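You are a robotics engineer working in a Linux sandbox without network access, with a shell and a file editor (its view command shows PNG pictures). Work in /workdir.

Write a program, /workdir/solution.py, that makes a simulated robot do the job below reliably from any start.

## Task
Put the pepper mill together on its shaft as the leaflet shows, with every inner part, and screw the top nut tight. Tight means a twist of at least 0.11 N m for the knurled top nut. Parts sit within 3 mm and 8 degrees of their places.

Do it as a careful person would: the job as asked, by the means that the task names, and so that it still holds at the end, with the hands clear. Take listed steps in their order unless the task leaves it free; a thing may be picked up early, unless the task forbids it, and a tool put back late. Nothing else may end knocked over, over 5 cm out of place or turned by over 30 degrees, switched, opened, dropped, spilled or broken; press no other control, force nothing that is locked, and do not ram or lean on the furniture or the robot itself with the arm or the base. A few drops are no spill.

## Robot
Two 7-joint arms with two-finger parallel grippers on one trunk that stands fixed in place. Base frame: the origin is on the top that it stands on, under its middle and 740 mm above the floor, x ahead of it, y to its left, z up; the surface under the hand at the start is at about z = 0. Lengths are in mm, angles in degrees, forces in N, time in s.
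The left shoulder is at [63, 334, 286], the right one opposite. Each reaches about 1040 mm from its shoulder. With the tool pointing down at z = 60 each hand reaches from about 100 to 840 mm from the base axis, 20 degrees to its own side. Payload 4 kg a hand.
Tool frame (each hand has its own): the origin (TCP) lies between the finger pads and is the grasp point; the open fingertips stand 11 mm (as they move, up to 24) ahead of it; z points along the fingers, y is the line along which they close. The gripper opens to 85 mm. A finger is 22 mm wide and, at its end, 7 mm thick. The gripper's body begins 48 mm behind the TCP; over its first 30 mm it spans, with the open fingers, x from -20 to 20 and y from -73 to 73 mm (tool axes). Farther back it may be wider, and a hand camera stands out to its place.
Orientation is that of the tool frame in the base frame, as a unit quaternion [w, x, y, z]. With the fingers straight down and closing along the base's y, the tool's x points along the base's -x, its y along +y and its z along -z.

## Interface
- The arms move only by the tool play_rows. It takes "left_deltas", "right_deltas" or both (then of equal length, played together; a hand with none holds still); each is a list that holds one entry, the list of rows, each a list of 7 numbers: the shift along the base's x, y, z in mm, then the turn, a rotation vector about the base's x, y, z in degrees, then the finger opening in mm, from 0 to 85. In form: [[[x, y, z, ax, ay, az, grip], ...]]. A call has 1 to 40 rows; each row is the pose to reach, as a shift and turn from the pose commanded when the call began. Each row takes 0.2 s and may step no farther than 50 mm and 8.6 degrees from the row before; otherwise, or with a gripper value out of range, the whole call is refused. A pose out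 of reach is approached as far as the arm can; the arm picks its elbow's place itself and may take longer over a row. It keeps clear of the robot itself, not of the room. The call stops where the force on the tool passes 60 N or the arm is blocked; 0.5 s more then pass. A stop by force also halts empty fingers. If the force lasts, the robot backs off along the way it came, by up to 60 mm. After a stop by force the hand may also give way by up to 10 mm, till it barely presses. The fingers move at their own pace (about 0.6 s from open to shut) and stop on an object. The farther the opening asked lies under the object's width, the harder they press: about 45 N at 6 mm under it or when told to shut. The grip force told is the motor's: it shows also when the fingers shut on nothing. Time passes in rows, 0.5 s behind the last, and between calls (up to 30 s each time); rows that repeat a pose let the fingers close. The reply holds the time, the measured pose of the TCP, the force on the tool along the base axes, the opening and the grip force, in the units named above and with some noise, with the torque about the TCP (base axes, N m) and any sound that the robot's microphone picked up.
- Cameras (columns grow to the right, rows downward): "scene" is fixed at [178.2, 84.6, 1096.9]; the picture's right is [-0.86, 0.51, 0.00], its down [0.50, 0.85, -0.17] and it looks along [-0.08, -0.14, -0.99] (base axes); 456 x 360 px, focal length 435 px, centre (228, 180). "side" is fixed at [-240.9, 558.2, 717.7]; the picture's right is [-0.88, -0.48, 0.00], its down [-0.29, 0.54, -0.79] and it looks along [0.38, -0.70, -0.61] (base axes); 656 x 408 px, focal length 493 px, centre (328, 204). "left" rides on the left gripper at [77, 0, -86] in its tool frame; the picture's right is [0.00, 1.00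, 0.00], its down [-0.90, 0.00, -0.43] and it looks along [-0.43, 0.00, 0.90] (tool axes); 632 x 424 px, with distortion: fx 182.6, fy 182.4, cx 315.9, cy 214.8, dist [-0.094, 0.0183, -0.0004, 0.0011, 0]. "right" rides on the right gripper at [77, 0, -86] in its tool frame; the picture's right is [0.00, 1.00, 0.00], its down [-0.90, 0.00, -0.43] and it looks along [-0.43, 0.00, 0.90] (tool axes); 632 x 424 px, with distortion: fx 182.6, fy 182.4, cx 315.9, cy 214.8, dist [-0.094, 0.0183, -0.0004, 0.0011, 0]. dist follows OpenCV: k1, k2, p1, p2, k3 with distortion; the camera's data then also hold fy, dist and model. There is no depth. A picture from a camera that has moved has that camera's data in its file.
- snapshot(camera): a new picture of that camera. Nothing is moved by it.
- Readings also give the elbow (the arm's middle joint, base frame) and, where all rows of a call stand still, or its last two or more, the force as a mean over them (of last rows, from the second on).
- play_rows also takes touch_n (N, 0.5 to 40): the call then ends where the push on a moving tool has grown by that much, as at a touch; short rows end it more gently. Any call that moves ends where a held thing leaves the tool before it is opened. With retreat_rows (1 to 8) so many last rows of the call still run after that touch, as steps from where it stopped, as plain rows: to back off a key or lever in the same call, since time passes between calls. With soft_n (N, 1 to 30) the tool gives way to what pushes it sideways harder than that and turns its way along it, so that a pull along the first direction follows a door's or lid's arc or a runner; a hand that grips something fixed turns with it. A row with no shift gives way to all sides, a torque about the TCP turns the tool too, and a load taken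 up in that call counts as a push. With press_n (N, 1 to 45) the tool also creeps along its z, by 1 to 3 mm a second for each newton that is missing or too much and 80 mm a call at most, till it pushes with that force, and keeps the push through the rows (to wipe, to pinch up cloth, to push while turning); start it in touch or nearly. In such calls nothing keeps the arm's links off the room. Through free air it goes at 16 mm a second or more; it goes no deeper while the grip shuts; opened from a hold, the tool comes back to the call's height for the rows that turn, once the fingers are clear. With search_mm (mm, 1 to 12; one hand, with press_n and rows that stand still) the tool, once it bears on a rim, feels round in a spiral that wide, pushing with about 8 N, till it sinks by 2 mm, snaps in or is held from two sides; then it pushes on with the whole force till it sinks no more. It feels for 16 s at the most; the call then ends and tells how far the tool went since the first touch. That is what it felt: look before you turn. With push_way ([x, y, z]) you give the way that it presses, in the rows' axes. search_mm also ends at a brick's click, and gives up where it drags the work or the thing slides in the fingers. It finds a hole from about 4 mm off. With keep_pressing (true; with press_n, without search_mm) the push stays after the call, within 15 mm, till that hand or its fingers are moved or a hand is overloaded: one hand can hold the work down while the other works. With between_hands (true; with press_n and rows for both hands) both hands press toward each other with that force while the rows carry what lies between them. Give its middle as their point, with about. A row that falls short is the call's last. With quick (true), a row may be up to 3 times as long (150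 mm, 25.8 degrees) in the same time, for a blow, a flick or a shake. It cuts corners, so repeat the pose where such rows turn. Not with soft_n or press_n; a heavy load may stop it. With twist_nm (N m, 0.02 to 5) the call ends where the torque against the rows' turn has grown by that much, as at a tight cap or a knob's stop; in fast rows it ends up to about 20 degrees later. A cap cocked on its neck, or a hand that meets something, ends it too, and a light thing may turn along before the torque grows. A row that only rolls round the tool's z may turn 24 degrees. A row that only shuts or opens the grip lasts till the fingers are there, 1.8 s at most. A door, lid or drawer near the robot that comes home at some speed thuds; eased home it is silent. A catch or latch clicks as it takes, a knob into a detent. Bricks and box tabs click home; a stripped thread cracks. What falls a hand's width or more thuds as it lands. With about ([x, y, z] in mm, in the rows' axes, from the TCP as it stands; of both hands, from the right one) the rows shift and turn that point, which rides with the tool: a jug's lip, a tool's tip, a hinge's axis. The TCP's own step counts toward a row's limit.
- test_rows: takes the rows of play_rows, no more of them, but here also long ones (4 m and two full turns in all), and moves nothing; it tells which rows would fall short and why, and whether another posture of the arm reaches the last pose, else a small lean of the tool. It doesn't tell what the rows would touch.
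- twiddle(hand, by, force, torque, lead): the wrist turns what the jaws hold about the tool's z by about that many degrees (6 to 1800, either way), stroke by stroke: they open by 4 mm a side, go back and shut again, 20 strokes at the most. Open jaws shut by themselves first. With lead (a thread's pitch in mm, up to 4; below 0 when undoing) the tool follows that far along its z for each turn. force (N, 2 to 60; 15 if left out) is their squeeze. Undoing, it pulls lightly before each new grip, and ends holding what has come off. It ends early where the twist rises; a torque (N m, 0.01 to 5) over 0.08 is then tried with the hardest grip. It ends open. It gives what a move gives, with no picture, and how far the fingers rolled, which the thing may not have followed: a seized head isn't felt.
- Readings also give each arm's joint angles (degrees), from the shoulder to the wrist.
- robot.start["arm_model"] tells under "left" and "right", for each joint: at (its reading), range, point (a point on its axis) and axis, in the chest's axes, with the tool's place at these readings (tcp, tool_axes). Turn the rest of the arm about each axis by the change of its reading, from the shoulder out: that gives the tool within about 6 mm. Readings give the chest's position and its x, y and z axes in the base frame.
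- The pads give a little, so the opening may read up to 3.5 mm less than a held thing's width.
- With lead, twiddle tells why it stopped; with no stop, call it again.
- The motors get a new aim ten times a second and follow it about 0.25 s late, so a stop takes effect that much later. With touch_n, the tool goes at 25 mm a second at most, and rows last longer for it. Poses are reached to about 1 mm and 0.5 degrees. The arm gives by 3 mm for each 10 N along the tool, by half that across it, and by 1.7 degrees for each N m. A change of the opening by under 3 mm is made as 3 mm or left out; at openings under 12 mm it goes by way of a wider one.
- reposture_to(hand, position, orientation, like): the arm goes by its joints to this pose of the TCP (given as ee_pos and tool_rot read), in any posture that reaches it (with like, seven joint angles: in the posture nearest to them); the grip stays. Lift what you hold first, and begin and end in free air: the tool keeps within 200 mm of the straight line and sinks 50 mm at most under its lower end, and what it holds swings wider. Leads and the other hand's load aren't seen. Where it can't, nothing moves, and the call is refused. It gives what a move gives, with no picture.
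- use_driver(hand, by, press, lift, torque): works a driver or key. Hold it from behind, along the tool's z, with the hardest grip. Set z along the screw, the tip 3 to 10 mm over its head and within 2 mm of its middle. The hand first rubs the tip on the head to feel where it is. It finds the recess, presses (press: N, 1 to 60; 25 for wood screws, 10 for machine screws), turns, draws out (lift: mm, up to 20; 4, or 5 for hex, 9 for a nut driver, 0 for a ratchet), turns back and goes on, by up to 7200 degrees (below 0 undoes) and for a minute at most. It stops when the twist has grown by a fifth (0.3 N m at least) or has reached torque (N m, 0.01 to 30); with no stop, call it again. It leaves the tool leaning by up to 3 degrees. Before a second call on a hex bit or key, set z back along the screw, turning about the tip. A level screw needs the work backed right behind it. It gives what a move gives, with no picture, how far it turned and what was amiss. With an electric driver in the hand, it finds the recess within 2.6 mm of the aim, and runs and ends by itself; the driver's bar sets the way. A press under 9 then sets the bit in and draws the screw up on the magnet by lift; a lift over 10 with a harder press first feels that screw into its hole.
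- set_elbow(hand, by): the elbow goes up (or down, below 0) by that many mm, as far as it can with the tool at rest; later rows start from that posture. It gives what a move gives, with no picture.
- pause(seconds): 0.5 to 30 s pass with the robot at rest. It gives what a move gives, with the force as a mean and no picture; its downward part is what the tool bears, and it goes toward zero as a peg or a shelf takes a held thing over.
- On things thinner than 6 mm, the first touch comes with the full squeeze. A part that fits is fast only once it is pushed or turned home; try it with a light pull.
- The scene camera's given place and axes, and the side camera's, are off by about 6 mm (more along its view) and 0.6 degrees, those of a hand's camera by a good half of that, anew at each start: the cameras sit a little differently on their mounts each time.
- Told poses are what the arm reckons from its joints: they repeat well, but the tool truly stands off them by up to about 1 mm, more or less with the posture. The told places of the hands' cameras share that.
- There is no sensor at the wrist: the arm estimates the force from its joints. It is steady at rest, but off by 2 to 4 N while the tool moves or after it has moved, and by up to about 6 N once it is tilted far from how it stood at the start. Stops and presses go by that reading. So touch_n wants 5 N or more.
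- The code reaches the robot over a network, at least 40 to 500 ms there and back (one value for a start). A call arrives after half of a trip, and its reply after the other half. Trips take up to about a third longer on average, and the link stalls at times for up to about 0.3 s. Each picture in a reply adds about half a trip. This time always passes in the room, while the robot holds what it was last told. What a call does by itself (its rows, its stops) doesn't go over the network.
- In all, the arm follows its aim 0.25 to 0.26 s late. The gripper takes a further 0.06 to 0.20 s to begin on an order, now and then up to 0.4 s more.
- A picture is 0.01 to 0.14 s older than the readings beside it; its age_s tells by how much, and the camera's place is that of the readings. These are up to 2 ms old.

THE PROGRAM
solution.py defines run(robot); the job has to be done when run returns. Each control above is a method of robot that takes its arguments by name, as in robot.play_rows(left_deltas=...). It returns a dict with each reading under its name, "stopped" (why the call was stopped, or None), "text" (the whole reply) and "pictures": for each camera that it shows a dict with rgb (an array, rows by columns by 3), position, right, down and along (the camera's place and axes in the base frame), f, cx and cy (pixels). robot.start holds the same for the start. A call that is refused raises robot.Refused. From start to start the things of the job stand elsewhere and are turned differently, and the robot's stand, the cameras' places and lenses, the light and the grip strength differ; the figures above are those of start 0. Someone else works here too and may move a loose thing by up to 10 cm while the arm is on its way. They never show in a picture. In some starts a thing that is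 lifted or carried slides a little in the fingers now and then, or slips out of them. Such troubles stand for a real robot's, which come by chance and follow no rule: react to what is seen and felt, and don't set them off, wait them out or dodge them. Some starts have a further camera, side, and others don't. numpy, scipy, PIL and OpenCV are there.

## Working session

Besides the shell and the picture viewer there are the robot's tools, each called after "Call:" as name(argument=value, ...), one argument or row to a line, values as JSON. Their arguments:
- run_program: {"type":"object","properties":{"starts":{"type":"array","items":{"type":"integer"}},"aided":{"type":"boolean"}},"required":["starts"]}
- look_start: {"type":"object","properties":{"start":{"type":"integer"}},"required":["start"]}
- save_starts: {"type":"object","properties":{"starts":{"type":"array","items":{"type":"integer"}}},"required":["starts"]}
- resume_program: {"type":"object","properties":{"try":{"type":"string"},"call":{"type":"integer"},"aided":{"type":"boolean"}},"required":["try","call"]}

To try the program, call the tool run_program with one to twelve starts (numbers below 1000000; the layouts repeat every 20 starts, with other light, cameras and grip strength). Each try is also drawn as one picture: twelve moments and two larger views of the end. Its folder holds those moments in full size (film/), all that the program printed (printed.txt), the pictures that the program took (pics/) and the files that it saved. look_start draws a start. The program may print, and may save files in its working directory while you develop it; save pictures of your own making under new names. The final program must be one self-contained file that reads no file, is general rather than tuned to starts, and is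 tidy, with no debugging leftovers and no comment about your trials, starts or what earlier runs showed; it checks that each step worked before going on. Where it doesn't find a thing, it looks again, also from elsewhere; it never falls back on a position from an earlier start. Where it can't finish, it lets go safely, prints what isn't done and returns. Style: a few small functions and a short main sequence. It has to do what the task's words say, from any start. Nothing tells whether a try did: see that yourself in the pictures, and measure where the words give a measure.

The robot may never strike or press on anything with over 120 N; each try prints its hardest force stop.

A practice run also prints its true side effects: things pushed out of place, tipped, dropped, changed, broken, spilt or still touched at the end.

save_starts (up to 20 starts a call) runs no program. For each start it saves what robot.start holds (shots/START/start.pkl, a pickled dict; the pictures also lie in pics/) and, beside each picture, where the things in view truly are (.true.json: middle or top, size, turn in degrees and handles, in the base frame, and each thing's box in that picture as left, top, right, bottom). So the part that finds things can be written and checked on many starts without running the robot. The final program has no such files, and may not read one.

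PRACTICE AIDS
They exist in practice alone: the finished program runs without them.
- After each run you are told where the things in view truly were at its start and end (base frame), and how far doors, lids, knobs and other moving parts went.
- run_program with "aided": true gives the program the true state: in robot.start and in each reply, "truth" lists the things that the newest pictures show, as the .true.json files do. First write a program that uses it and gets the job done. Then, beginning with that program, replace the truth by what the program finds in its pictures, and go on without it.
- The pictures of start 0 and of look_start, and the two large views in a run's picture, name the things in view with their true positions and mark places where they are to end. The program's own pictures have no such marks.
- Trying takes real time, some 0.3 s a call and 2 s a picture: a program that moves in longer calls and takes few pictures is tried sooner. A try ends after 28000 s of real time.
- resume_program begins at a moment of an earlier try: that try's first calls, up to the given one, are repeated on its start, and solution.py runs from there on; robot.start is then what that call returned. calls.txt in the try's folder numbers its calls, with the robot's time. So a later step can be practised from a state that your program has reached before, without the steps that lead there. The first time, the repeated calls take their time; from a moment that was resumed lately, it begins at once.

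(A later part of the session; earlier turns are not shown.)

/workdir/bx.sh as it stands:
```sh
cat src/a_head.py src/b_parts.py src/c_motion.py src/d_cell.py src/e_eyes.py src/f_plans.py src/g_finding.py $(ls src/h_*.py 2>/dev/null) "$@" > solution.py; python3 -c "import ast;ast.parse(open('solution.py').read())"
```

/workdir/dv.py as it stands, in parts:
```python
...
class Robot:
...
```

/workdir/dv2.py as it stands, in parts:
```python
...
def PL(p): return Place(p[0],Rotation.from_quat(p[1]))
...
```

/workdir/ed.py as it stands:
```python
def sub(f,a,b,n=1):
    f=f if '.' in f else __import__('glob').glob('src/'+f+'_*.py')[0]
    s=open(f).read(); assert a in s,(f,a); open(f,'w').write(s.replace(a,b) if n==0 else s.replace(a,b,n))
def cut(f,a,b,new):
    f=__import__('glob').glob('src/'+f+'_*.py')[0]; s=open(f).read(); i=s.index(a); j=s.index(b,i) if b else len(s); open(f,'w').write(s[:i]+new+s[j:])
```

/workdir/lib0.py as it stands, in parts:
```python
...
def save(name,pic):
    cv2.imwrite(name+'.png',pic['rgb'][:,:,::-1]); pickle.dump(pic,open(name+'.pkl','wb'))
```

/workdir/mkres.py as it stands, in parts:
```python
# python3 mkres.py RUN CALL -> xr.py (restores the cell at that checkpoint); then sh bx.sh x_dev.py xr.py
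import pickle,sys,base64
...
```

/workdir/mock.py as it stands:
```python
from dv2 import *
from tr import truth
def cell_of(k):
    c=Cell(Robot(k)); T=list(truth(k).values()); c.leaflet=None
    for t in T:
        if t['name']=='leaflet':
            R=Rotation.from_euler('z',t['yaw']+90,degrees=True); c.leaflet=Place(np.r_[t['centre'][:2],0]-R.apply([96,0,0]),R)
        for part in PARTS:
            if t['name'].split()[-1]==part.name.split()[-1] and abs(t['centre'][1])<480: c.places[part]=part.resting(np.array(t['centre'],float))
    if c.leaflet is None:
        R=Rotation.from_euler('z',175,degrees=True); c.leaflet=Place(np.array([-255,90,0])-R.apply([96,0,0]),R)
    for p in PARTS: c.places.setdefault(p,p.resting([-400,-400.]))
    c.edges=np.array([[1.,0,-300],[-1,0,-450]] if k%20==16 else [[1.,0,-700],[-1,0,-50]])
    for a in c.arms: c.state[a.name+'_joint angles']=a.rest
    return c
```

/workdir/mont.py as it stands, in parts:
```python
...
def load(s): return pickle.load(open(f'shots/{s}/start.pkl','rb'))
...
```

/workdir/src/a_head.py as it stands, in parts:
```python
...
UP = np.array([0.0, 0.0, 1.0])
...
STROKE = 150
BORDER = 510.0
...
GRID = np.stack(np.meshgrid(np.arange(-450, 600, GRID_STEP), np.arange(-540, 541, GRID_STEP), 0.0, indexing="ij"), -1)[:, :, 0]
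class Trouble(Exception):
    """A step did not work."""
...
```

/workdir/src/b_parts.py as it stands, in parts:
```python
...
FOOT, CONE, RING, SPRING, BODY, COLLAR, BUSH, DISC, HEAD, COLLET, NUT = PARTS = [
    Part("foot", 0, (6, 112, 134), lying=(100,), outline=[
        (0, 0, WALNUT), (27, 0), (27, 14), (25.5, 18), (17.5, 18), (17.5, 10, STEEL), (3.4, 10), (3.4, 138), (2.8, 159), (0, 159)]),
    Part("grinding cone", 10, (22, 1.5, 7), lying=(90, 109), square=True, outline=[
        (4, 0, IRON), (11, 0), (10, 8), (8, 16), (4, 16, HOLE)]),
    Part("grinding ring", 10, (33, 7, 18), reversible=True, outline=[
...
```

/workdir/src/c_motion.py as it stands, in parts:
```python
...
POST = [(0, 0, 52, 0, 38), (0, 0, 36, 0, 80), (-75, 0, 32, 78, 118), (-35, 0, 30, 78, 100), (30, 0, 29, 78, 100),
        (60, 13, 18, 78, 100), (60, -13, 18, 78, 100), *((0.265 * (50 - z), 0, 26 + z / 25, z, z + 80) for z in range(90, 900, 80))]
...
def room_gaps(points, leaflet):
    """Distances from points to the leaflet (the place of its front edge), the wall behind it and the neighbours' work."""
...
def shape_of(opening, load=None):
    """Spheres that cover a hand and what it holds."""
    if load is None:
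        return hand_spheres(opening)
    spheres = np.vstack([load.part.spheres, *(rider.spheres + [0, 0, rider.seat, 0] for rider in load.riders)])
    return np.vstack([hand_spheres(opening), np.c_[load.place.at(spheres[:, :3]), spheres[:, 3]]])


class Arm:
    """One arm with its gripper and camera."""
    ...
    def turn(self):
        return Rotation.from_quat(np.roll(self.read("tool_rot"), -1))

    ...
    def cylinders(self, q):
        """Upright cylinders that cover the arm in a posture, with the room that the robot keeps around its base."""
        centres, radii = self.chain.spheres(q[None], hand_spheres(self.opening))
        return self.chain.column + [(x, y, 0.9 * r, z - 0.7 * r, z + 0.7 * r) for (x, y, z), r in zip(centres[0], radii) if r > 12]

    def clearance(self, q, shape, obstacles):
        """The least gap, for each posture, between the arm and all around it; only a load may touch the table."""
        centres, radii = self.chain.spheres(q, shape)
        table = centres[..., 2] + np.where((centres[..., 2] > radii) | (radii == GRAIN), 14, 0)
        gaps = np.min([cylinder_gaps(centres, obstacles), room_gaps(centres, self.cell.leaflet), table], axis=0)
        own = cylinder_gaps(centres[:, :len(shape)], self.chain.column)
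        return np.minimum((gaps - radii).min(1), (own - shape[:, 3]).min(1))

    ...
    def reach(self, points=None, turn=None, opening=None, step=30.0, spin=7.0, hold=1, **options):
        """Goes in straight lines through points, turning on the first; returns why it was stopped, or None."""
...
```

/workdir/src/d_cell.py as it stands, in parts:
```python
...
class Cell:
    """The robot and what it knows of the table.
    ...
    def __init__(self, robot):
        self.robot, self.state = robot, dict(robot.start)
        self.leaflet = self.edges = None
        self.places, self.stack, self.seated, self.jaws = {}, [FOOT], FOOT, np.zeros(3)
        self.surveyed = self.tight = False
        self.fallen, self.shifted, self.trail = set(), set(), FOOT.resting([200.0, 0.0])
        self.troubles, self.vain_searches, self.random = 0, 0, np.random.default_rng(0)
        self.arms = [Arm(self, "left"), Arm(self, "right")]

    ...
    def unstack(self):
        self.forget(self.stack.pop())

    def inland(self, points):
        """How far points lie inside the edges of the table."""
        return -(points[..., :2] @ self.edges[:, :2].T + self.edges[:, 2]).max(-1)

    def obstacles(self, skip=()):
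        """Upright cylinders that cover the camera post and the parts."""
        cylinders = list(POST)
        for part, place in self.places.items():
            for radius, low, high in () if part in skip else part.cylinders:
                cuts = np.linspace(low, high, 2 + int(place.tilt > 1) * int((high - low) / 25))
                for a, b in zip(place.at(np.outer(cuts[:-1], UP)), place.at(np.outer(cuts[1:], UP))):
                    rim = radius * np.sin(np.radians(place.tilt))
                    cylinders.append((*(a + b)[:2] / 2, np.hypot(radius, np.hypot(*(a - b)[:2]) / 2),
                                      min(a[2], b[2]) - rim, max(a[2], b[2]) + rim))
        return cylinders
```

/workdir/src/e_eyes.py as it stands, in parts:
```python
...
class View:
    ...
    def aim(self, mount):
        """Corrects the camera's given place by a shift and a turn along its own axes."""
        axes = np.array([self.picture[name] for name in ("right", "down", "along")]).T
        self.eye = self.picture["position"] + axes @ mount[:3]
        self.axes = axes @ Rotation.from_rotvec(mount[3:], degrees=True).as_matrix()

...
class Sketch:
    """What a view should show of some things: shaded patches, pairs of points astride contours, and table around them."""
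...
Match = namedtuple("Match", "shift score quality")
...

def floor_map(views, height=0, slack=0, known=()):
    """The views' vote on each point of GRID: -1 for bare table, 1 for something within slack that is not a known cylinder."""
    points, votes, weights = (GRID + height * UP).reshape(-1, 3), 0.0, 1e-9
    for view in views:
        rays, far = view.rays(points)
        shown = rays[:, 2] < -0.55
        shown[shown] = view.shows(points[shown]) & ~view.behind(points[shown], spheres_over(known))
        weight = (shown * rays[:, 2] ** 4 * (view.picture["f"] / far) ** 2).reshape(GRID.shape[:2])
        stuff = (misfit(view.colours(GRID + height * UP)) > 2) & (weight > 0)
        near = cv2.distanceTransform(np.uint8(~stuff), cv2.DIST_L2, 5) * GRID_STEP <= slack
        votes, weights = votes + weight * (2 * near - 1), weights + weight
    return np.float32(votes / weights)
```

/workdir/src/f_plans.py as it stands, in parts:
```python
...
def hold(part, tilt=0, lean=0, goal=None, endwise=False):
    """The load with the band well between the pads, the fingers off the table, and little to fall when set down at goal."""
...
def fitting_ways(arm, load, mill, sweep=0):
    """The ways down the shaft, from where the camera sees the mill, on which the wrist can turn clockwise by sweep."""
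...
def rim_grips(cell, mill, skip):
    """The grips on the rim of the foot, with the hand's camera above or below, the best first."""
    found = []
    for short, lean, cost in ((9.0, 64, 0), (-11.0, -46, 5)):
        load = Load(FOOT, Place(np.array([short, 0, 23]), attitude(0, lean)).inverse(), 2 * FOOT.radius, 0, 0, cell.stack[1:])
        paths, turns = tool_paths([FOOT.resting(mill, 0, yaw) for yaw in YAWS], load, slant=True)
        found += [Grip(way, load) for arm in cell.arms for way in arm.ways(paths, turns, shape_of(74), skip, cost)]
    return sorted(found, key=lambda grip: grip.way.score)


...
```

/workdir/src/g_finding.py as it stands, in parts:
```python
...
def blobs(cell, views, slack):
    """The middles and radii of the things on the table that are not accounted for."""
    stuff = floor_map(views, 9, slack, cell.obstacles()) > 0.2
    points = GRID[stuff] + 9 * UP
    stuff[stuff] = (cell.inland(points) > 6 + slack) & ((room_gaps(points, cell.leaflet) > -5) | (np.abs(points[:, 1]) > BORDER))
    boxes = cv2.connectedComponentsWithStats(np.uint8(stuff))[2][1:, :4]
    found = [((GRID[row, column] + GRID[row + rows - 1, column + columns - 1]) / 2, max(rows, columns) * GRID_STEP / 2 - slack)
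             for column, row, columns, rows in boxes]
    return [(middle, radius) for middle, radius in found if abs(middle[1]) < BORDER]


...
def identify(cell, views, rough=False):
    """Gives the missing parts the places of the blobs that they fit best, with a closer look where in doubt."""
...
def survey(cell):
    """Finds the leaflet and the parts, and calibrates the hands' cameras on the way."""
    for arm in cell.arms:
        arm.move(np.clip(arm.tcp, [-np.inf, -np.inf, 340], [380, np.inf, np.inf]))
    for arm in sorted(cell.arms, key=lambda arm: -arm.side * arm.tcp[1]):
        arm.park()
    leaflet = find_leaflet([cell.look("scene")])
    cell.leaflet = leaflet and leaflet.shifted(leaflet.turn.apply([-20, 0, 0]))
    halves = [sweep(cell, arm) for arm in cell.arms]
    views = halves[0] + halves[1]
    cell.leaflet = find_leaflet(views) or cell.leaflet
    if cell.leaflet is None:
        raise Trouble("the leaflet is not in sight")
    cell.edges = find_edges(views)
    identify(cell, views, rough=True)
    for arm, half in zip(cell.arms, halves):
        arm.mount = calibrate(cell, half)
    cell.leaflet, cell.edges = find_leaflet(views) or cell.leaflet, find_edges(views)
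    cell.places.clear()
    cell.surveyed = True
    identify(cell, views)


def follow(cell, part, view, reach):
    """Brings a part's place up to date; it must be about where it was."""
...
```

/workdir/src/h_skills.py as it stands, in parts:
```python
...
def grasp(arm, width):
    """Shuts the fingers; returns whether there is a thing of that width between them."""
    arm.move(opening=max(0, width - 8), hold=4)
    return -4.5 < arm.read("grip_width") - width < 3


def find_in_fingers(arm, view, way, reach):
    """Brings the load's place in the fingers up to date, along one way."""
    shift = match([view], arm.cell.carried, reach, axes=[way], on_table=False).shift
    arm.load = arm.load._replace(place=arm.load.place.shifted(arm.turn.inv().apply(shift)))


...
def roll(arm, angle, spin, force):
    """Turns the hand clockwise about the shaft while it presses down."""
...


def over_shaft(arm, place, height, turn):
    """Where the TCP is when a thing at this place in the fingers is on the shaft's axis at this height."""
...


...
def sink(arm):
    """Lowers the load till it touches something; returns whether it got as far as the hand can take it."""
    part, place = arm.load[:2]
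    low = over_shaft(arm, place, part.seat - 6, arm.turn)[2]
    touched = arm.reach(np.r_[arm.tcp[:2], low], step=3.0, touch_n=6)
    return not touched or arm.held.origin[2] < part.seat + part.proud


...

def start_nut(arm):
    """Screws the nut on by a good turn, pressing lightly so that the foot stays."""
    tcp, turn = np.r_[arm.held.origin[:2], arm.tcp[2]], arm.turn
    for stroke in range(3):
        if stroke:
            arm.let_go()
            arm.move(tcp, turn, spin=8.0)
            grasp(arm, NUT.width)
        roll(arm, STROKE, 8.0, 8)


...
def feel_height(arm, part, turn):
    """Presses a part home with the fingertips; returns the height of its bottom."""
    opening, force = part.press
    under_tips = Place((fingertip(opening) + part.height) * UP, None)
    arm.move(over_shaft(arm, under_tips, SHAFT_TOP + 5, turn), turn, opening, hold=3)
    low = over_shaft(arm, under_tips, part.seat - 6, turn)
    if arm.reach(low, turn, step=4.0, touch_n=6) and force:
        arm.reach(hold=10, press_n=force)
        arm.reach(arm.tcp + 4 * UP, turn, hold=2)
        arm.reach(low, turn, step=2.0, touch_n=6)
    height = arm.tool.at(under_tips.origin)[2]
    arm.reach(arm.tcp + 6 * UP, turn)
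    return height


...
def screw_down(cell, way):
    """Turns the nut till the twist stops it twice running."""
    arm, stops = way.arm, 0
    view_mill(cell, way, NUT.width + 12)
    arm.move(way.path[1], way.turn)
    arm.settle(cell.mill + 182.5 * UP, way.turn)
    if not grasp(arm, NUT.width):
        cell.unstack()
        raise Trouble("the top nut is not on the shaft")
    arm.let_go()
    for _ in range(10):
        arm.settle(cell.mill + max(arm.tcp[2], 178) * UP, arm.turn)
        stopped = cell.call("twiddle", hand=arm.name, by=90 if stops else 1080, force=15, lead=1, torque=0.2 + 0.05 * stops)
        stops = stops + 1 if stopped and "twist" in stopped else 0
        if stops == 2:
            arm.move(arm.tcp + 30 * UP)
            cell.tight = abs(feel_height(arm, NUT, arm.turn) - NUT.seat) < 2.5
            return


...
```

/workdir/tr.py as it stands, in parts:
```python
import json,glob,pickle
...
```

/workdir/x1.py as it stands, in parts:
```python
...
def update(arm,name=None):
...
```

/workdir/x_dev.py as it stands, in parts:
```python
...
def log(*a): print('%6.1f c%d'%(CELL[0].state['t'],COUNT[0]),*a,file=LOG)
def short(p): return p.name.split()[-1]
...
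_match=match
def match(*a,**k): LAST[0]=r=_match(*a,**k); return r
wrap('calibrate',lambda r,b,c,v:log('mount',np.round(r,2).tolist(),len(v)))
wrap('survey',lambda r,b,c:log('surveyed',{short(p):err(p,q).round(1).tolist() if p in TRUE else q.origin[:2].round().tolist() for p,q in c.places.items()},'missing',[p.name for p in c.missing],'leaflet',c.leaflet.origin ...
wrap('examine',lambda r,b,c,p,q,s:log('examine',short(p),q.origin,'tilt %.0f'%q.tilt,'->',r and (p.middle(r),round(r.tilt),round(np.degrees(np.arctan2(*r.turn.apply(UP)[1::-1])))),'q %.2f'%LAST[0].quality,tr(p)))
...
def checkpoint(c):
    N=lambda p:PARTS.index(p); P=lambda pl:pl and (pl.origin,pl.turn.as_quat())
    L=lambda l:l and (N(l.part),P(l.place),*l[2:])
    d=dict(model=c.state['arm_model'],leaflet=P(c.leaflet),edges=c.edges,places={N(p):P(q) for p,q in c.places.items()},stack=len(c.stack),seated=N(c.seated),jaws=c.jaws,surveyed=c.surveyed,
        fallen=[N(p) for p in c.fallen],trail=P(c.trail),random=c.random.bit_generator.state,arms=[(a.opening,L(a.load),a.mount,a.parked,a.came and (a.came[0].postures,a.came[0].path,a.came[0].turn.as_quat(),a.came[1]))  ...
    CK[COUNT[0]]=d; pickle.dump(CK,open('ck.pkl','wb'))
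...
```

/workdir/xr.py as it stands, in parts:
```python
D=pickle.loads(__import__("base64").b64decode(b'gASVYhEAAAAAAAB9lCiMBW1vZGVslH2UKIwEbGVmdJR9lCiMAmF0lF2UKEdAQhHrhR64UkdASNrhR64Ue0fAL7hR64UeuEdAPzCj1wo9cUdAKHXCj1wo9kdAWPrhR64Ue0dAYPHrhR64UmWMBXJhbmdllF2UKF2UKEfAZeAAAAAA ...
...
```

Call:
resume_program(
  try="037_start68",
  call=388,
  aided=true,
)

```text
start 68: the program ran to its end; ended at 797 s after 13 calls; force stops 0; side effects: none; picture: runs/038_start68/film.png
truly, at the start (base frame, mm): pepper mill foot middle [192.0, -182.0, 80.0], turned 111.0 degrees; grinding cone middle [98.0, 409.0, 8.0], turned 141.0 degrees; grinding ring middle [203.0, -51.0, 9.0], turned 84.0 degrees; mill spring middle [154.0, 53.0, 9.0], turned 92.0 degrees; mill body middle [307.0, -48.0, 46.0], turned -162.0 degrees; maple collar middle [264.0, 71.0, 5.0], turned 10.0 degrees; guide bush middle [222.0, -253.0, 9.0], turned 153.0 degrees; drive disc middle [233.0, 153.0, 5.0], turned -131.0 degrees; mill head middle [104.0, 115.0, 20.0], turned 82.0 degrees; brass collet middle [101.0, -186.0, 4.0], turned 95.0 degrees; knurled top nut middle [101.0, -254.0, 9.0], turned 49.0 degrees; leaflet middle [500.0, -36.0, 133.0], turned -91.0 degrees; blackwood handle middle [300.0, -690.0, 40.0], turned 90.0 degrees; padauk handle middle [210.0, -690.0, 40.0], turned 90.0 degrees; purpleheart handle middle [300.0, -780.0, 40.0], turned 90.0 degrees
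truly, at the end (base frame, mm): pepper mill foot middle [193.0, -186.0, 80.0], turned 102.0 degrees; grinding cone middle [193.0, -186.0, 18.0], turned 102.0 degrees; grinding ring middle [194.0, -186.0, 19.0], turned 79.0 degrees; mill spring middle [194.0, -187.0, 35.0], turned -158.0 degrees; mill body middle [194.0, -186.0, 64.0], turned 152.0 degrees; maple collar middle [193.0, -187.0, 99.0], turned -89.0 degrees; guide bush middle [193.0, -187.0, 110.0], turned 120.0 degrees; drive disc middle [194.0, -186.0, 123.0], turned -80.0 degrees; mill head middle [193.0, -186.0, 124.0], turned 35.0 degrees; brass collet middle [193.0, -186.0, 148.0], turned 81.0 degrees; knurled top nut middle [101.0, -254.0, 9.0], turned 49.0 degrees; leaflet middle [500.0, -36.0, 133.0], turned -91.0 degrees; padauk handle middle [210.0, -690.0, 40.0], turned 90.0 degrees; boxwood handle middle [210.0, -780.0, 40.0], turned 90.0 degrees; blackwood handle middle [300.0, -690.0, 40.0], turned 90.0 degrees
1 play_rows {'left_deltas': (5, [-15.0, 26.0, 50.5, 0.0, 0.0, 0.0, 33.0])} [ 178.7 -159.9  219.2] [-2.1 -0.3 -0.5] [ 0.  -0.4 -0. ] [ 74.  31.  -4.  82.   2.  68. -18.] 32.9 
2 play_rows {'left_deltas': (16, [-10.3, -40.1, 0.0, 0.1, 0.0, 90.3, 33.0])} [ 169.1 -200.2  219.2] [-0.4  0.   0.6] [ 0.  -0.1 -0. ] [  88.   36.   17.   74.  -10.   72. -100.] 32.9 
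3 play_rows {'left_deltas': (3, [-0.7, 0.2, 0.0, -0.1, -0.0, 0.2, 33.0])} [ 168.  -200.1  219.6] [-0.8  0.8 -1.2] [-0.2 -0.1  0. ] [  88.   36.   17.   74.  -10.   72. -101.] 32.9 
4 snapshot {'camera': 'left'} [ 168.  -200.1  219.6] [-0.8  0.8 -1.2] [-0.2 -0.1  0. ] [  88.   36.   17.   74.  -10.   72. -101.] 32.9 
5 play_rows {'left_deltas': (5, [26.9, 15.0, -23.6, -0.1, -0.0, -0.3, 12.0])} [ 194.7 -184.9  195.8] [-2.4 -2.8 -1.2] [ 0.3 -0.5  0. ] [ 85.  35.  17.  79. -11.  67. -97.] 11.6 
6 play_rows {'left_deltas': (8, [0.2, -0.2, -25.8, 0.3, -0.2, 0.2, 12.0]), 'touch_n': 6} [ 195.2 -186.1  176.5] [-0.7 -1.1  1.8] [ 0.2 -0.3  0.1] [ 86.  37.  18.  80. -12.  65. -96.] 11.6 stopped in row 8 (left hand): the force on the tool changed 
7 play_rows {'left_deltas': (11, [0.0, 0.0, 0.0, 0.0, 0.0, 0.0, 12.0]), 'press_n': 15} [ 195.5 -187.5  176.5] [ 0.9  1.1 15.8] [0.2 0.  0. ] [ 85.  37.  18.  80. -12.  65. -96.] 12.0 
8 play_rows {'left_deltas': (3, [0.0, 0.0, 4.0, 0.2, -0.2, -0.3, 12.0])} [ 195.7 -187.4  176.5] [ 0.  -1.2  9.5] [ 0.4 -0.1 -0.1] [ 85.  37.  18.  80. -12.  65. -96.] 12.0 
9 play_rows {'left_deltas': (5, [-0.8, 2.3, -6.5, 0.1, -0.2, -0.3, 12.0]), 'touch_n': 6} [ 195.4 -188.4  176.5] [-1.  -1.8  0. ] [ 0.3 -0.3 -0.1] [ 86.  37.  18.  80. -12.  65. -96.] 11.6 stopped in row 4 (left hand): the force on the tool changed 
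10 play_rows {'left_deltas': (2, [0.0, 0.0, 6.0, 0.2, 0.3, 0.2, 12.0])} [ 195.9 -188.9  181.5] [-1.4 -0.9 -1.5] [ 0.1 -0.4  0. ] [ 85.  37.  18.  78. -12.  66. -96.] 11.6 
11 play_rows {'left_deltas': (4, [0.0, 0.0, 0.0, 0.0, 0.0, 0.0, 33.0])} [ 196.  -188.9  181.6] [-1.5 -1.  -1.6] [ 0.1 -0.4  0. ] [ 85.  37.  18.  78. -12.  66. -96.] 32.9 
12 play_rows {'left_deltas': (4, [-26.0, -15.0, 37.6, 0.0, 0.0, 0.0, 33.0])} [ 169.9 -203.1  219.8] [-1.6 -0.3 -1.2] [ 0.1 -0.3 -0.1] [  88.   36.   18.   72.  -11.   73. -100.] 32.9 
13 play_rows {'left_deltas': (2, [0.0, 0.0, 0.0, 0.0, 0.0, 0.0, 37.0])} [ 170.2 -203.8  219.6] [-1.6 -0.8 -1.5] [ 0.1 -0.4 -0. ] [  88.   36.   18.   72.  -11.   73. -100.] 36.9
```

```bash
cd /workdir && cat > rc.py <<'E'
from mock import *
def restore(run,call):
    CK=pickle.load(open(f'runs/{run}/ck.pkl','rb')); D=CK[max(c for c in CK if c<=call)]
    r=Robot(int(run.split('start')[1])); r.start['arm_model']=D['model']; c=Cell(r); P=lambda p:p and PL(p)
    c.leaflet,c.edges,c.jaws,c.surveyed,c.trail=P(D['leaflet']),D['edges'],D['jaws'],D['surveyed'],P(D['trail'])
    c.places={PARTS[i]:P(p) for i,p in D['places'].items()}; c.stack=PARTS[:D['stack']]; c.seated=PARTS[D['seated']]; c.fallen={PARTS[i] for i in D['fallen']}
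    for a,(op,l,m,pk,came) in zip(c.arms,D['arms']):
        a.opening,a.mount=op,m; c.state[a.name+'_joint angles']=came[0][-1] if came else a.rest
    return c
E
cat > t.py <<'E'
from rc import *
for run,call in (('037_start76',453),('036_start55',999),('037_start68',999)):
    c=restore(run,call); print(run,c.mill)
    for way,_,_ in rim_grips(c,c.mill,PARTS)[:9]:
        way.arm.waiting=way.postures[-1]; t=fitting_ways(way.arm.other,hold(NUT),c.mill,270); o=way.arm.other
        g=t and [o.clearance(w.postures,shape_of(33),way.arm.cylinders(way.postures[-1])).min().round() for w in t[:1]]
        way.arm.waiting=way.arm.rest
        print(' ',way.arm.name,'lean %.2f'%way.turn.apply([1,0,0])[2],'z',way.turn.apply(UP),'score %.0f'%way.score,t and (round(t[0].score),t[0].turn.apply([1,0,0])),g)
E
python3 t.py; grep -h holder runs/03[5-7]*/log.txt | cut -c12-70 | awk '{print $3,$5,$7}' | sort | uniq -c
```

```text
037_start76 [162.08   4.28   0.  ]
  right lean 0.90 z [-0.64  0.64 -0.44] score 14 (16, array([ 0.71,  0.71, -0.  ])) [np.float64(17.0)]
  right lean 0.90 z [-0.45  0.78 -0.44] score 14 (16, array([ 0.71,  0.71, -0.  ])) [np.float64(16.0)]
  right lean -0.72 z [-0.51 -0.51 -0.69] score 14 [] []
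  right lean -0.72 z [-0.62 -0.36 -0.69] score 14 [] []
  right lean -0.72 z [-0.69 -0.19 -0.69] score 14 (12, array([ 0.71,  0.71, -0.  ])) [np.float64(28.0)]
  right lean -0.72 z [-0.72  0.   -0.69] score 14 (13, array([ 0.71,  0.71, -0.  ])) [np.float64(26.0)]
  right lean -0.72 z [-0.69  0.19 -0.69] score 15 (13, array([ 0.71,  0.71, -0.  ])) [np.float64(26.0)]
  right lean -0.72 z [-0.62  0.36 -0.69] score 15 (13, array([ 0.71,  0.71, -0.  ])) [np.float64(25.0)]
  right lean -0.72 z [-0.51  0.51 -0.69] score 15 (13, array([ 0.71,  0.71, -0.  ])) [np.float64(26.0)]
036_start55 [214.03  61.47   0.  ]
  left lean -0.72 z [-0.51 -0.51 -0.69] score 14 (9, array([-0.97, -0.26, -0.  ])) [np.float64(28.0)]
  left lean -0.72 z [-0.62  0.36 -0.69] score 14 [] []
  left lean -0.72 z [-0.51  0.51 -0.69] score 14 [] []
  left lean -0.72 z [-0.36  0.62 -0.69] score 14 [] []
  left lean -0.72 z [-0.36 -0.62 -0.69] score 14 (9, array([-0.97, -0.26, -0.  ])) [np.float64(26.0)]
  left lean -0.72 z [-0.62 -0.36 -0.69] score 14 (8, array([-0.97, -0.26, -0.  ])) [np.float64(31.0)]
  left lean -0.72 z [-0.19  0.69 -0.69] score 15 [] []
  left lean -0.72 z [ 0.    0.72 -0.69] score 15 [] []
  left lean -0.72 z [ 0.19  0.69 -0.69] score 15 [] []
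037_start68 [ 194.17 -185.13    0.  ]
  left lean -0.72 z [-0.69 -0.19 -0.69] score 13 (9, array([-0.97,  0.26, -0.  ])) [np.float64(28.0)]
  left lean -0.72 z [-0.72  0.   -0.69] score 13 (9, array([-0.97,  0.26, -0.  ])) [np.float64(31.0)]
  left lean -0.72 z [-0.62 -0.36 -0.69] score 13 (9, array([-0.97,  0.26, -0.  ])) [np.float64(26.0)]
  left lean -0.72 z [-0.51 -0.51 -0.69] score 13 (10, array([-0.97,  0.26, -0.  ])) [np.float64(26.0)]
  left lean 0.90 z [-0.23 -0.87 -0.44] score 14 (12, array([-0.97,  0.26, -0.  ])) [np.float64(17.0)]
  left lean -0.72 z [-0.36 -0.62 -0.69] score 14 (10, array([-0.97,  0.26, -0.  ])) [np.float64(25.0)]
  left lean 0.90 z [-0.45 -0.78 -0.44] score 14 (13, array([-0.97,  0.26, -0.  ])) [np.float64(16.0)]
  left lean -0.72 z [-0.19 -0.69 -0.69] score 14 (9, array([-0.97,  0.26, -0.  ])) [np.float64(26.0)]
  left lean -0.72 z [-0.   -0.72 -0.69] score 15 (10, array([-0.97,  0.26, -0.  ])) [np.float64(25.0)]
      9 lean score [
      1 lean score [-10.3
      1 lean score [-10.5
      1 lean score [-10.8
      1 lean score [-11.
      1 lean score [10.1
      1 lean score [10.3
      1 lean score [10.6
      1 lean score [11.7
```

```bash
cd /workdir && python3 - <<'E'
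from ed import *
sub('f','(-11.0, -46, 5)','(-11.0, -46, 15)')
cut('e','def match(','def floor_map','''def match(views, things, reach, others=None, axes=np.eye(3)[:2], held=False):
    """The shift along axes, within about reach, at which the things fit the views best; held ones tend to stay as they are."""
    sketches = [Sketch(view, things, others or {}, not held) for view in views]
    best, step, count, size = np.zeros(3), reach / 3, 3, sum(sketch.size for sketch in sketches) + 20
    while step > reach / 60:
        shifts = best + step * np.array(list(product(range(-count, count + 1), repeat=len(axes)))) @ axes
        scores = sum(sketch.scores(shifts) for sketch in sketches) - held * 0.04 * size * np.linalg.norm(shifts, axis=1)
        best, step, count = shifts[scores.argmax()], step / 2.5, 2
    return Match(best, scores.max(), scores.max() / size)


''')
sub('h','axes=[way], on_table=False)','axes=[way], held=True)')
sub('h','over_shaft(arm, place, part.seat - 6, arm.turn)[2]','over_shaft(arm, place, part.seat - 10, arm.turn)[2]')
sub('h','''            grasp(arm, NUT.width)
        roll(arm, STROKE, 8.0, 8)''','''            grasp_nut(arm)
        roll(arm, STROKE, 8.0, 8)''')
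sub('h','''    if not grasp(arm, NUT.width):
        cell.unstack()
        raise Trouble("the top nut is not on the shaft")
''','''    grasp_nut(arm)
''')
sub('h','def start_nut(arm):','''def grasp_nut(arm):
    if not grasp(arm, NUT.width):
        arm.cell.unstack()
        raise Trouble("the top nut is not on the shaft")


def start_nut(arm):''')
sub('h','arm.reach(arm.tcp + 4 * UP, turn, hold=2)\n        arm.reach(low','arm.reach(arm.tcp + (4 + force / 3) * UP, turn, hold=2)\n        arm.reach(low')
E
cat > t.py <<'E'
from rc import *
for d in sorted(glob.glob('runs/03[5-7]_*'))+['runs/032_start16']:
    fs=sorted(glob.glob(d+'/v*_sweep.pkl'))[:12]; run=d[5:]
    try: c=restore(run,min(k for k in pickle.load(open(d+'/ck.pkl','rb')) if k>5))
    except Exception as e: print(run,e); continue
    V=[load(f) for f in fs if int(os.path.basename(f)[1:5])<200]
    for v in V: v.aim(c.arms[v.d['camera']=='right'].mount)
    print(run,[(m[:2].round().astype(int).tolist(),round(r)) for m,r in blobs(c,V,0) if r>2])
E
OMP_NUM_THREADS=1 python3 t.py
```

```text
035_start41 [([-40, -219], 3), ([16, -298], 3), ([18, 297], 4), ([100, 399], 6), ([102, 424], 3), ([152, 482], 3), ([201, 430], 6), ([214, -360], 4), ([236, 502], 6), ([326, -291], 6), ([321, 330], 4), ([352, -120], 4), ([474, 54], 224), ([486, -282], 4), ([549, -159], 40), ([546, 393], 4)]
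035_start42 [([18, -297], 4), ([16, 297], 4), ([100, 399], 6), ([104, 426], 4), ([136, -165], 8), ([152, 483], 3), ([201, 432], 4), ([200, 441], 3), ([214, -360], 4), ([236, 506], 6), ([408, 20], 231), ([314, 374], 3), ([326, -291], 4), ([352, -120], 4), ([466, -198], 6), ([524, -190], 48), ([488, -284], 3), ([486, 508], 3), ([548, 394], 3), ([560, 273], 6)]
035_start47 [([20, -296], 6), ([69, 435], 14), ([69, 490], 14), ([140, 435], 12), ([140, 490], 12), ([138, -266], 9), ([201, 332], 4), ([213, -460], 6), ([261, 482], 51), ([314, 273], 3), ([320, 234], 3), ([326, -392], 6), ([354, -219], 8), ([352, 354], 4), ([362, 368], 3), ([482, -66], 230), ([432, -294], 16), ([476, -291], 12), ([486, -380], 3), ([488, 414], 3), ([524, -288], 9), ([549, 298], 4), ([556, 174], 6), ([570, -285], 8)]
035_start48 [([16, -298], 3), ([18, 297], 4), ([135, -166], 6), ([201, 430], 6), ([214, -362], 3), ([236, 504], 4), ([326, -291], 6), ([320, 332], 3), ([352, -120], 4), ([489, -32], 219), ([456, 242], 8), ([504, 174], 40), ([525, 206], 4), ([548, 394], 3), ([560, 274], 6)]
035_start52 [([-40, -219], 3), ([16, -298], 3), ([16, 298], 3), ([100, 399], 6), ([104, 426], 4), ([140, -166], 6), ([152, 483], 3), ([201, 434], 6), ([214, -360], 4), ([236, 506], 6), ([322, 333], 3), ([327, -291], 4), ([354, -118], 6), ([482, -24], 220), ([458, 244], 6), ([488, -284], 3), ([530, 207], 3), ([549, 398], 4), ([560, 276], 6)]
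035_start55 [([-39, -218], 3), ([16, -298], 3), ([18, 297], 4), ([102, 399], 8), ([104, 428], 3), ([138, -165], 8), ([202, 432], 6), ([214, -360], 4), ([238, 504], 4), ([324, 333], 4), ([326, -291], 4), ([352, -118], 6), ([476, 153], 232), ([512, -76], 78), ([488, -284], 3), ([549, 394], 4)]
035_start56 [([-252, 351], 104), ([-297, -244], 4), ([-184, -495], 78), ([-194, 81], 212), ([-219, -158], 3), ([-146, 486], 3), ([-124, 484], 9), ([-123, 278], 3), ([-112, -314], 3), ([-100, -302], 6), ([-105, 267], 8), ([-98, 502], 6), ([-34, -454], 78), ([-76, 488], 15), ([-72, -183], 4), ([-66, -220], 4), ([-69, 440], 3), ([-45, -394], 3), ([3, -346], 9), ([18, -297], 4), ([20, 297], 10), ([52, -276], 3), ([110, -494], 12), ([110, -440], 12), ([110, -386], 12), ([114, 315], 8), ([188, -494], 18), ([180, -440], 12), ([180, -386], 12)]
035_start64 [([-40, -219], 3), ([16, -298], 3), ([16, 298], 3), ([100, 399], 6), ([104, 426], 3), ([117, 195], 4), ([136, -166], 6), ([152, 483], 3), ([202, 432], 6), ([214, -360], 4), ([237, 504], 4), ([322, -186], 3), ([322, 332], 3), ([327, -292], 6), ([352, -118], 6), ([464, -48], 224), ([458, 243], 6), ([470, 310], 3), ([488, -282], 4), ([524, -270], 36), ([530, 206], 3), ([550, 394], 3), ([560, 273], 6), ([580, 150], 6)]
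036_start43 [([18, -297], 4), ([16, 298], 3), ([100, 399], 6), ([104, 426], 4), ([136, -166], 6), ([152, 483], 3), ([201, 432], 4), ([214, -360], 4), ([236, 506], 6), ([314, 372], 3), ([322, 332], 3), ([326, -291], 4), ([352, -118], 6), ([476, -44], 225), ([458, 242], 6), ([488, -280], 3), ([530, 206], 3), ([549, 394], 4), ([560, 274], 6)]
036_start44 [([20, 296], 6), ([100, 400], 6), ([104, 428], 3), ([138, -166], 8), ([153, 484], 3), ([202, 432], 6), ([214, -360], 4), ([238, 506], 6), ([322, -186], 3), ([324, 333], 4), ([327, -294], 8), ([352, -118], 6), ([464, -62], 213), ([420, 160], 28), ([458, 244], 6), ([488, -282], 3), ([528, 206], 4), ([549, 396], 4), ([560, 274], 6), ([573, 164], 14)]
036_start49 [([-42, -218], 3), ([18, -297], 4), ([100, 399], 6), ([104, 426], 3), ([136, -166], 6), ([216, -362], 3), ([238, 504], 4), ([326, -291], 6), ([322, 330], 3), ([354, -118], 6), ([494, 39], 218), ([434, 258], 18), ([525, 256], 64), ([486, -282], 4), ([550, 394], 3), ([561, 273], 8)]
036_start50 [([16, -298], 3), ([16, 298], 3), ([72, 484], 14), ([105, 374], 6), ([140, 484], 12), ([138, -216], 8), ([153, 434], 3), ([204, 382], 6), ([214, -410], 3), ([266, 506], 33), ([240, 452], 3), ([314, 321], 3), ([322, 280], 3), ([327, -344], 6), ([352, -170], 6), ([486, -38], 222), ([454, 192], 8), ([488, -332], 3), ([549, 346], 4), ([558, 222], 8)]
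036_start53 [([18, -297], 4), ([16, 298], 3), ([100, 400], 6), ([104, 428], 3), ([136, -165], 8), ([152, 483], 3), ([174, 104], 3), ([201, 434], 6), ([216, -362], 3), ([237, 506], 6), ([322, 332], 3), ([327, -291], 4), ([354, -116], 6), ([500, 16], 219), ([458, 244], 6), ([470, 310], 3), ([488, -284], 3), ([549, 396], 4), ([560, 274], 6)]
036_start55 [([-39, -218], 3), ([16, -298], 3), ([18, 297], 4), ([102, 399], 8), ([104, 428], 3), ([138, -165], 8), ([202, 432], 6), ([214, -360], 4), ([238, 504], 4), ([322, 332], 3), ([326, -291], 4), ([354, -120], 8), ([476, 153], 232), ([512, -76], 78), ([488, -284], 3), ([549, 394], 4)]
037_start44 [([16, 298], 3), ([100, 400], 6), ([104, 428], 3), ([140, -165], 8), ([153, 484], 3), ([202, 434], 6), ([214, -360], 4), ([238, 506], 6), ([324, 333], 4), ([327, -294], 8), ([352, -120], 4), ([477, -50], 225), ([458, 244], 6), ([470, 310], 3), ([488, -280], 3), ([528, 206], 4), ([550, 396], 3), ([561, 274], 8)]
037_start61 [([16, -298], 3), ([100, 398], 6), ([102, 424], 3), ([152, 480], 3), ([201, 430], 6), ([214, -362], 3), ([236, 502], 6), ([322, 332], 3), ([327, -291], 4), ([352, -120], 4), ([351, 452], 3), ([474, 54], 224), ([549, -154], 40), ([548, 394], 3)]
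037_start63 [([16, -298], 3), ([18, 297], 4), ([100, 399], 6), ([100, 424], 6), ([136, -166], 6), ([201, 432], 4), ([214, -360], 4), ([236, 506], 6), ([314, 374], 3), ([320, 332], 3), ([327, -291], 4), ([352, -120], 4), ([476, -44], 225), ([456, 244], 8), ([466, 310], 3), ([486, -280], 3), ([525, 206], 4), ([548, 394], 3), ([558, 274], 8)]
037_start66 [([-40, -219], 3), ([20, -296], 6), ([16, 298], 3), ([102, 399], 8), ([104, 426], 4), ([138, -165], 8), ([152, 483], 3), ([189, 384], 4), ([201, 432], 4), ([213, -360], 4), ([236, 504], 4), ([326, -291], 6), ([320, 332], 3), ([462, 30], 226), ([548, 394], 3), ([560, 274], 6)]
037_start68 [([18, -297], 4), ([104, 428], 3), ([138, -165], 8), ([153, 484], 3), ([202, 434], 6), ([218, -362], 3), ([238, 506], 6), ([324, 334], 4), ([327, -291], 4), ([356, -118], 6), ([494, -32], 219), ([459, 244], 8), ([488, -280], 3), ([528, 207], 4), ([549, 396], 4), ([561, 274], 6)]
037_start72 [([-40, -218], 3), ([18, -297], 4), ([16, 298], 3), ([100, 399], 6), ([100, 424], 6), ([136, -168], 4), ([201, 435], 8), ([214, -360], 4), ([236, 506], 6), ([324, -291], 4), ([320, 332], 3), ([352, -118], 6), ([482, -26], 219), ([456, 244], 8), ([484, -280], 3), ([526, 207], 4), ([546, 396], 4), ([556, 274], 6)]
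037_start76 [([-250, 138], 268), ([-300, -244], 4), ([-112, -315], 3), ([-104, -302], 3), ([-105, 268], 6), ([-72, -182], 4), ([-72, 442], 4), ([-21, -453], 80), ([-63, -220], 3), ([-34, -46], 3), ([3, -348], 10), ([18, -297], 4), ([18, 297], 4), ([110, -494], 12), ([110, -440], 12), ([110, -382], 12), ([114, 316], 6), ([180, -494], 12), ([180, -440], 12), ([180, -384], 14), ([200, -500], 3)]
037_start78 [([20, -296], 6), ([18, 297], 4), ([99, 399], 8), ([102, 424], 4), ([136, -166], 6), ([201, 434], 9), ([214, -362], 3), ([236, 506], 6), ([314, 374], 3), ([324, -292], 4), ([321, 332], 4), ([464, -129], 206), ([352, -120], 4), ([418, 96], 3), ([430, 99], 3), ([478, 110], 39), ([458, 244], 6), ([526, 206], 3), ([549, 396], 4), ([560, 274], 6)]
032_start16 [([-237, 136], 267), ([-297, -244], 4), ([-177, -496], 74), ([-234, 424], 3), ([-122, 483], 15), ([-120, 278], 3), ([-111, -314], 3), ([-102, -300], 4), ([-105, 267], 8), ([-38, -454], 78), ([-72, -182], 6), ([-69, 442], 4), ([-63, -220], 4), ([6, -345], 8), ([16, -298], 3), ([16, 298], 3), ([54, -276], 4), ([111, -494], 14), ([111, -440], 14), ([111, -386], 14), ([116, 315], 8), ([188, -494], 18), ([182, -440], 12), ([182, -386], 12)]
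```

```bash
cd /workdir && cat > t.py <<'E'
from rc import *
ims=[]
for run in ('035_start47','037_start76','037_start78'):
    d='runs/'+run; fs=sorted(glob.glob(d+'/v*_sweep.pkl'))[:12]
    c=restore(run,min(k for k in pickle.load(open(d+'/ck.pkl','rb')) if k>5))
    V=[load(f) for f in fs if int(os.path.basename(f)[1:5])<200]
    for v in V: v.aim(c.arms[v.d['camera']=='right'].mount)
    stuff=floor_map(V,9,0,POST)>0.2; pts=GRID+9*UP
    ok=(c.inland(pts)>6)&((room_gaps(pts,c.leaflet)>-5)|(abs(pts[...,1])>BORDER))
    im=np.dstack([stuff*255,(stuff&ok)*255,ok*90]).astype(np.uint8)[::-1,::-1]
    ims.append(cv2.resize(im,None,fx=1.3,fy=1.3,interpolation=cv2.INTER_NEAREST))
save(ims,'a.png')
E
OMP_NUM_THREADS=1 python3 t.py
```

```text
(no output)
```

View /workdir/a.png

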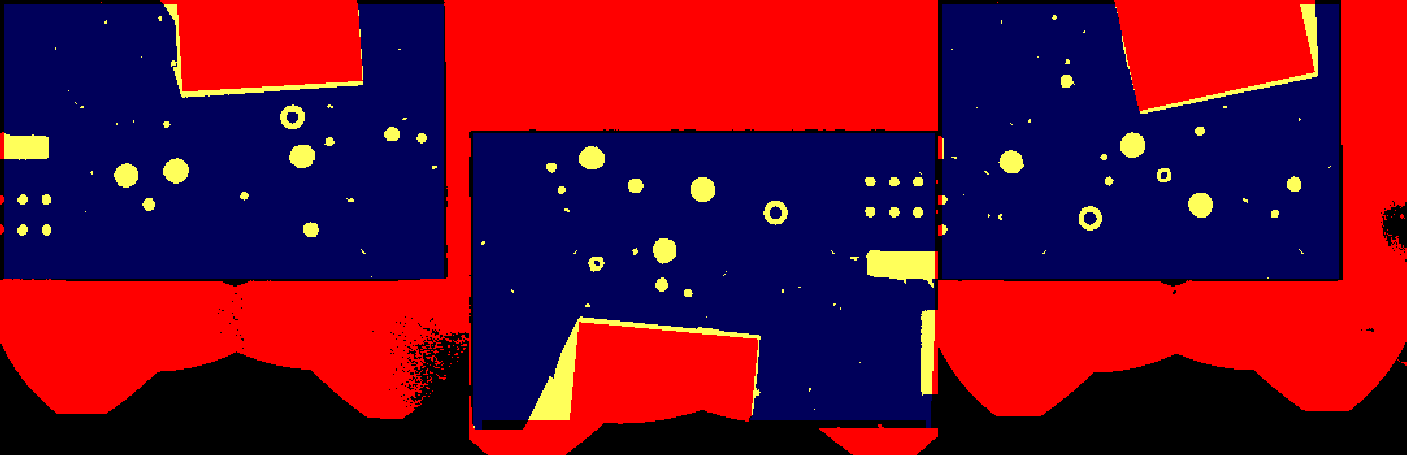

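```bash
cd /workdir && python3 - <<'E'
from ed import *
sub('g','''(cell.inland(points) > 6 + slack) & ((room_gaps(points, cell.leaflet) > -5) | (np.abs(points[:, 1]) > BORDER))''',
 '''(cell.inland(points) > 6 + slack) & ((room_gaps(points, cell.leaflet) > 6 + slack) | (np.abs(points[:, 1]) > BORDER - 20))''')
sub('g','''    cell.surveyed = True
    identify(cell, views)
''','''    cell.surveyed = True
    identify(cell, views)
    if not cell.missing:
        cell.clutter = [(x, y, radius + 5, 0, 115) for (x, y, _), radius in blobs(cell, views, 0) if radius > 11 and abs(y) > 360]
''')
sub('g','"""Finds the leaflet and the parts, and calibrates','"""Finds the leaflet, the parts and other people\'s things at the sides, and calibrates')
sub('d','''        self.leaflet = self.edges = None
''','''        self.leaflet, self.edges, self.clutter = None, None, []
''')
sub('d','cylinders = list(POST)','cylinders = POST + self.clutter')
sub('d','cover the camera post and the parts','cover the camera post, the clutter and the parts')
sub('x_dev.py',"'leaflet',c.leaflet.origin))","'leaflet',c.leaflet.origin,'clutter',np.round(c.clutter).tolist()))")
sub('x_dev.py',"edges=c.edges,","edges=c.edges,clutter=c.clutter,")
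E
cat > t.py <<'E'
from rc import *
for d in sorted(glob.glob('runs/03[5-7]_*'))+['runs/032_start16']:
    fs=sorted(glob.glob(d+'/v*_sweep.pkl'))[:12]; run=d[5:]
    c=restore(run,min(k for k in pickle.load(open(d+'/ck.pkl','rb')) if k>5))
    V=[load(f) for f in fs if int(os.path.basename(f)[1:5])<200]
    for v in V: v.aim(c.arms[v.d['camera']=='right'].mount)
    B=blobs(c,V,0); c.clutter=[(x,y,r+5,0,115) for (x,y,_),r in B if r>11 and abs(y)>360]
    if c.clutter or max(r for m,r in B)>100: print(run,np.round(c.clutter)[:,:3].astype(int).tolist() if c.clutter else '','big',[(m[:2].round().astype(int).tolist(),round(r)) for m,r in B if r>100])
    if c.clutter:
        import ml; print('   ',ml.job(c))
E
OMP_NUM_THREADS=1 python3 t.py
```

```text
035_start47 [[69, 435, 18], [69, 490, 18], [140, 435, 17], [140, 490, 17], [261, 482, 56]] big []
    ['ring*17', 'colle*22', 'ok']
035_start55 [[510, 369, 84]] big []
    ['disc*27', 'head*21', 'ok']
035_start56 [[-184, -495, 83], [-34, -454, 83], [-76, 488, 20], [110, -494, 17], [110, -440, 17], [110, -386, 17], [188, -494, 23], [180, -440, 17], [180, -386, 17]] big []
    ['cone*79', 'ring*26', 'colle*21', 'nut*26', 'ok']
036_start50 [[72, 484, 18], [140, 484, 17], [266, 506, 38]] big []
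    ['ring*17', 'colla*23', 'nut*17', 'ok']
036_start55 [[512, 369, 83]] big []
    ['disc*27', 'head*21', 'ok']
037_start76 [[-21, -453, 84], [110, -494, 17], [110, -440, 17], [110, -382, 17], [180, -494, 17], [180, -440, 17], [180, -384, 18]] big []
    ['cone*73', 'ring*26', 'colle*21', 'nut*26', 'ok']
032_start16 [[-177, -496, 78], [-122, 483, 20], [-38, -454, 83], [111, -494, 18], [111, -440, 18], [111, -386, 18], [188, -494, 23], [182, -440, 17], [182, -386, 17]] big []Traceback (most recent call last):
  File "/workdir/t.py", line 10, in <module>
    import ml; print('   ',ml.job(c))
                           ~~~~~~^^^
  File "/workdir/ml.py", line 20, in job
    try: g=next_grip(c)
           ~~~~~~~~~^^^
  File "<string>", line 1471, in next_grip
  File "<string>", line 907, in workable
  File "<string>", line 883, in fitters
  File "<string>", line 883, in <genexpr>
  File "<string>", line 876, in fitting_ways
  File "<string>", line 349, in ways
ValueError: operands could not be broadcast together with shapes (21,7) (3,) 
```

```bash
cd /workdir; grep -h "twiddle" runs/037_start63/log.txt | cut -c1-420; for d in runs/03[5-7]_*; do echo -n "${d:5} "; grep -h "twiddle\|felt nut" $d/log.txt | sed -E 's/.*felt nut ([0-9.]+).*/h\1/; s/.*rolled[^0-9]*([0-9]+).*rose.*/\1S/; s/.*rose.*rolled[^0-9]*([0-9]+).*/\1S/; s/.*rolled[^0-9]*([0-9]+).*/\1/' | cut -c1-12 | tr '\n' ' '; echo; done
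```

```text
 969.6 c469   > twiddle ['fingers rolled: 1000.0', 'strokes: 6']
1052.0 c471   > twiddle ['fingers rolled: 733.0', 'strokes: 8', 'stopped: the twist at the wrist rose to the torque asked for']
1065.1 c476   > twiddle ['fingers rolled: 90.0', 'strokes: 2']
1077.8 c478   > twiddle ['fingers rolled: 1.0', 'strokes: 2', 'stopped: the twist at the wrist rose to the torque asked for']
1094.0 c482   > twiddle ['fingers rolled: 21.0', 'strokes: 2', 'stopped: the twist at the wrist rose to the torque asked for']
035_start41 1030 696S 1S h151.7 
035_start42 1030 680S 2S h151.9 
035_start47 698 890 113S 2S h151.9 
035_start48 1030 696S 2S h151.8 
035_start52 1010 711S 90 17S 60S h152.0 
035_start55 
035_start56 1030 740 27S 2S h151.7 
035_start64 990 814 1S 1S h151.6 
036_start43 1010 711S 90 11S 63S h151.8 
036_start44 
036_start49 1030 692S 2S h152.1 
036_start50 1030 690S 47S h151.8 
036_start53 1030 682S 2S h151.8 
036_start55 1030 692S 11S h151.7 
037_start44 1030 672S 66S h152.0 
037_start61 1030 696S 11S h152.0 
037_start63 1000 733S 90 1S 21S h152.1 
037_start66 1030 692S 2S h151.6 
037_start68 1000 707S 67S h152.2 
037_start72 1000 723S 90 1S 90 2S 90 1S 90 1S 0S 1S h151.5 
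037_start76 1030 670S 90 12S 1S h151.9 
037_start78 1030 680S 2S h151.5 
```

```bash
cd /workdir && python3 - <<'E'
from ed import *
sub('h','torque=0.2 + 0.05 * stops)','torque=0.2)')
E
grep -h "TROUBLE" runs/03[2-7]*/log.txt | sed -E 's/.*TROUBLE in //' | cut -c1-70 | sort | uniq -c | sort -rn | head -40
cat > x_drop.py <<'E'
# ---- fault injection: lets parts fall while they are carried, and misplaces the mill
DROP={}; RND=[None]
_play=Arm.play
def play(a,poses,**o):
    c=a.cell
    if RND[0] is None:
        RND[0]=np.random.default_rng(int(c.state['pictures']['scene']['rgb'].sum()))
        DROP.update({p:RND[0].random()<(0.9 if p is FOOT else 0.6 if p in(HEAD,BODY,NUT) else 0.4) for p in PARTS}); log('DROPS',[short(p) for p in PARTS if DROP[p]])
    if a.load and DROP[a.load.part] and not o and np.linalg.norm((poses[-1][0]-a.tcp)[:2])>45:
        part=a.load.part; DROP[part]=False; k=int(RND[0].integers(0,max(1,len(poses)-3))); w=min(85,a.load.width+8)
        p=poses[k:k+3]; log('DROP',short(part),'at',p[0][0])
        return _play(a,poses[:k]+[(t,r,w) for t,r,_ in p]+[(p[-1][0],p[-1][1],0)]*5)
    return _play(a,poses,**o)
Arm.play=play
def tighten(c): c.tight=True
E
sh bx.sh x_dev.py x_drop.py
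```

```text
     28 tighten : there is no room to hold the foot
     27 advance : the grinding cone lies where no hand can take it
      3 view_mill : the collet slipped out of the fingers
      3 search : not found: head
      3 search : not found: collet
      3 feel_height : stopped in row 3 (left hand): the held thing left the to
      2 view_mill : the head slipped out of the fingers
      2 view_mill : the grinding ring slipped out of the fingers
      2 view_mill : the collar slipped out of the fingers
      2 take : the grinding ring slipped out of the fingers
      2 take : the collar is not between the fingers
      2 follow : the grinding cone is gone from its place
      1 view_mill : the guide bush slipped out of the fingers
      1 view_mill : the drive disc slipped out of the fingers
      1 view_mill : left hand out of reach, approached as far as the arm can: 
      1 tighten : the top nut is not on the shaft
      1 tighten : left hand out of reach, approached as far as the arm can: ro
      1 take : the grinding ring is not between the fingers
      1 take : the grinding cone slipped out of the fingers
      1 take : the grinding cone is not between the fingers
      1 take : the drive disc slipped out of the fingers
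      1 take : the collet slipped out of the fingers
      1 take : the collar slipped out of the fingers
      1 put_down : the top nut slipped out of the fingers
      1 put_down : the spring slipped out of the fingers
      1 put_down : the guide bush slipped out of the fingers
      1 put_down : the grinding ring slipped out of the fingers
      1 put_down : the collet slipped out of the fingers
      1 put_down : the collar slipped out of the fingers
      1 follow : the top nut is gone from its place
      1 follow : the spring is gone from its place
      1 follow : the grinding ring is gone from its place
      1 follow : the collet is gone from its place
      1 feel_height : stopped in row 3 (right hand): the held thing left the t
      1 feel_height : stopped in row 1 (left hand): the held thing left the to
      1 advance : the top nut lies where no hand can take it
```

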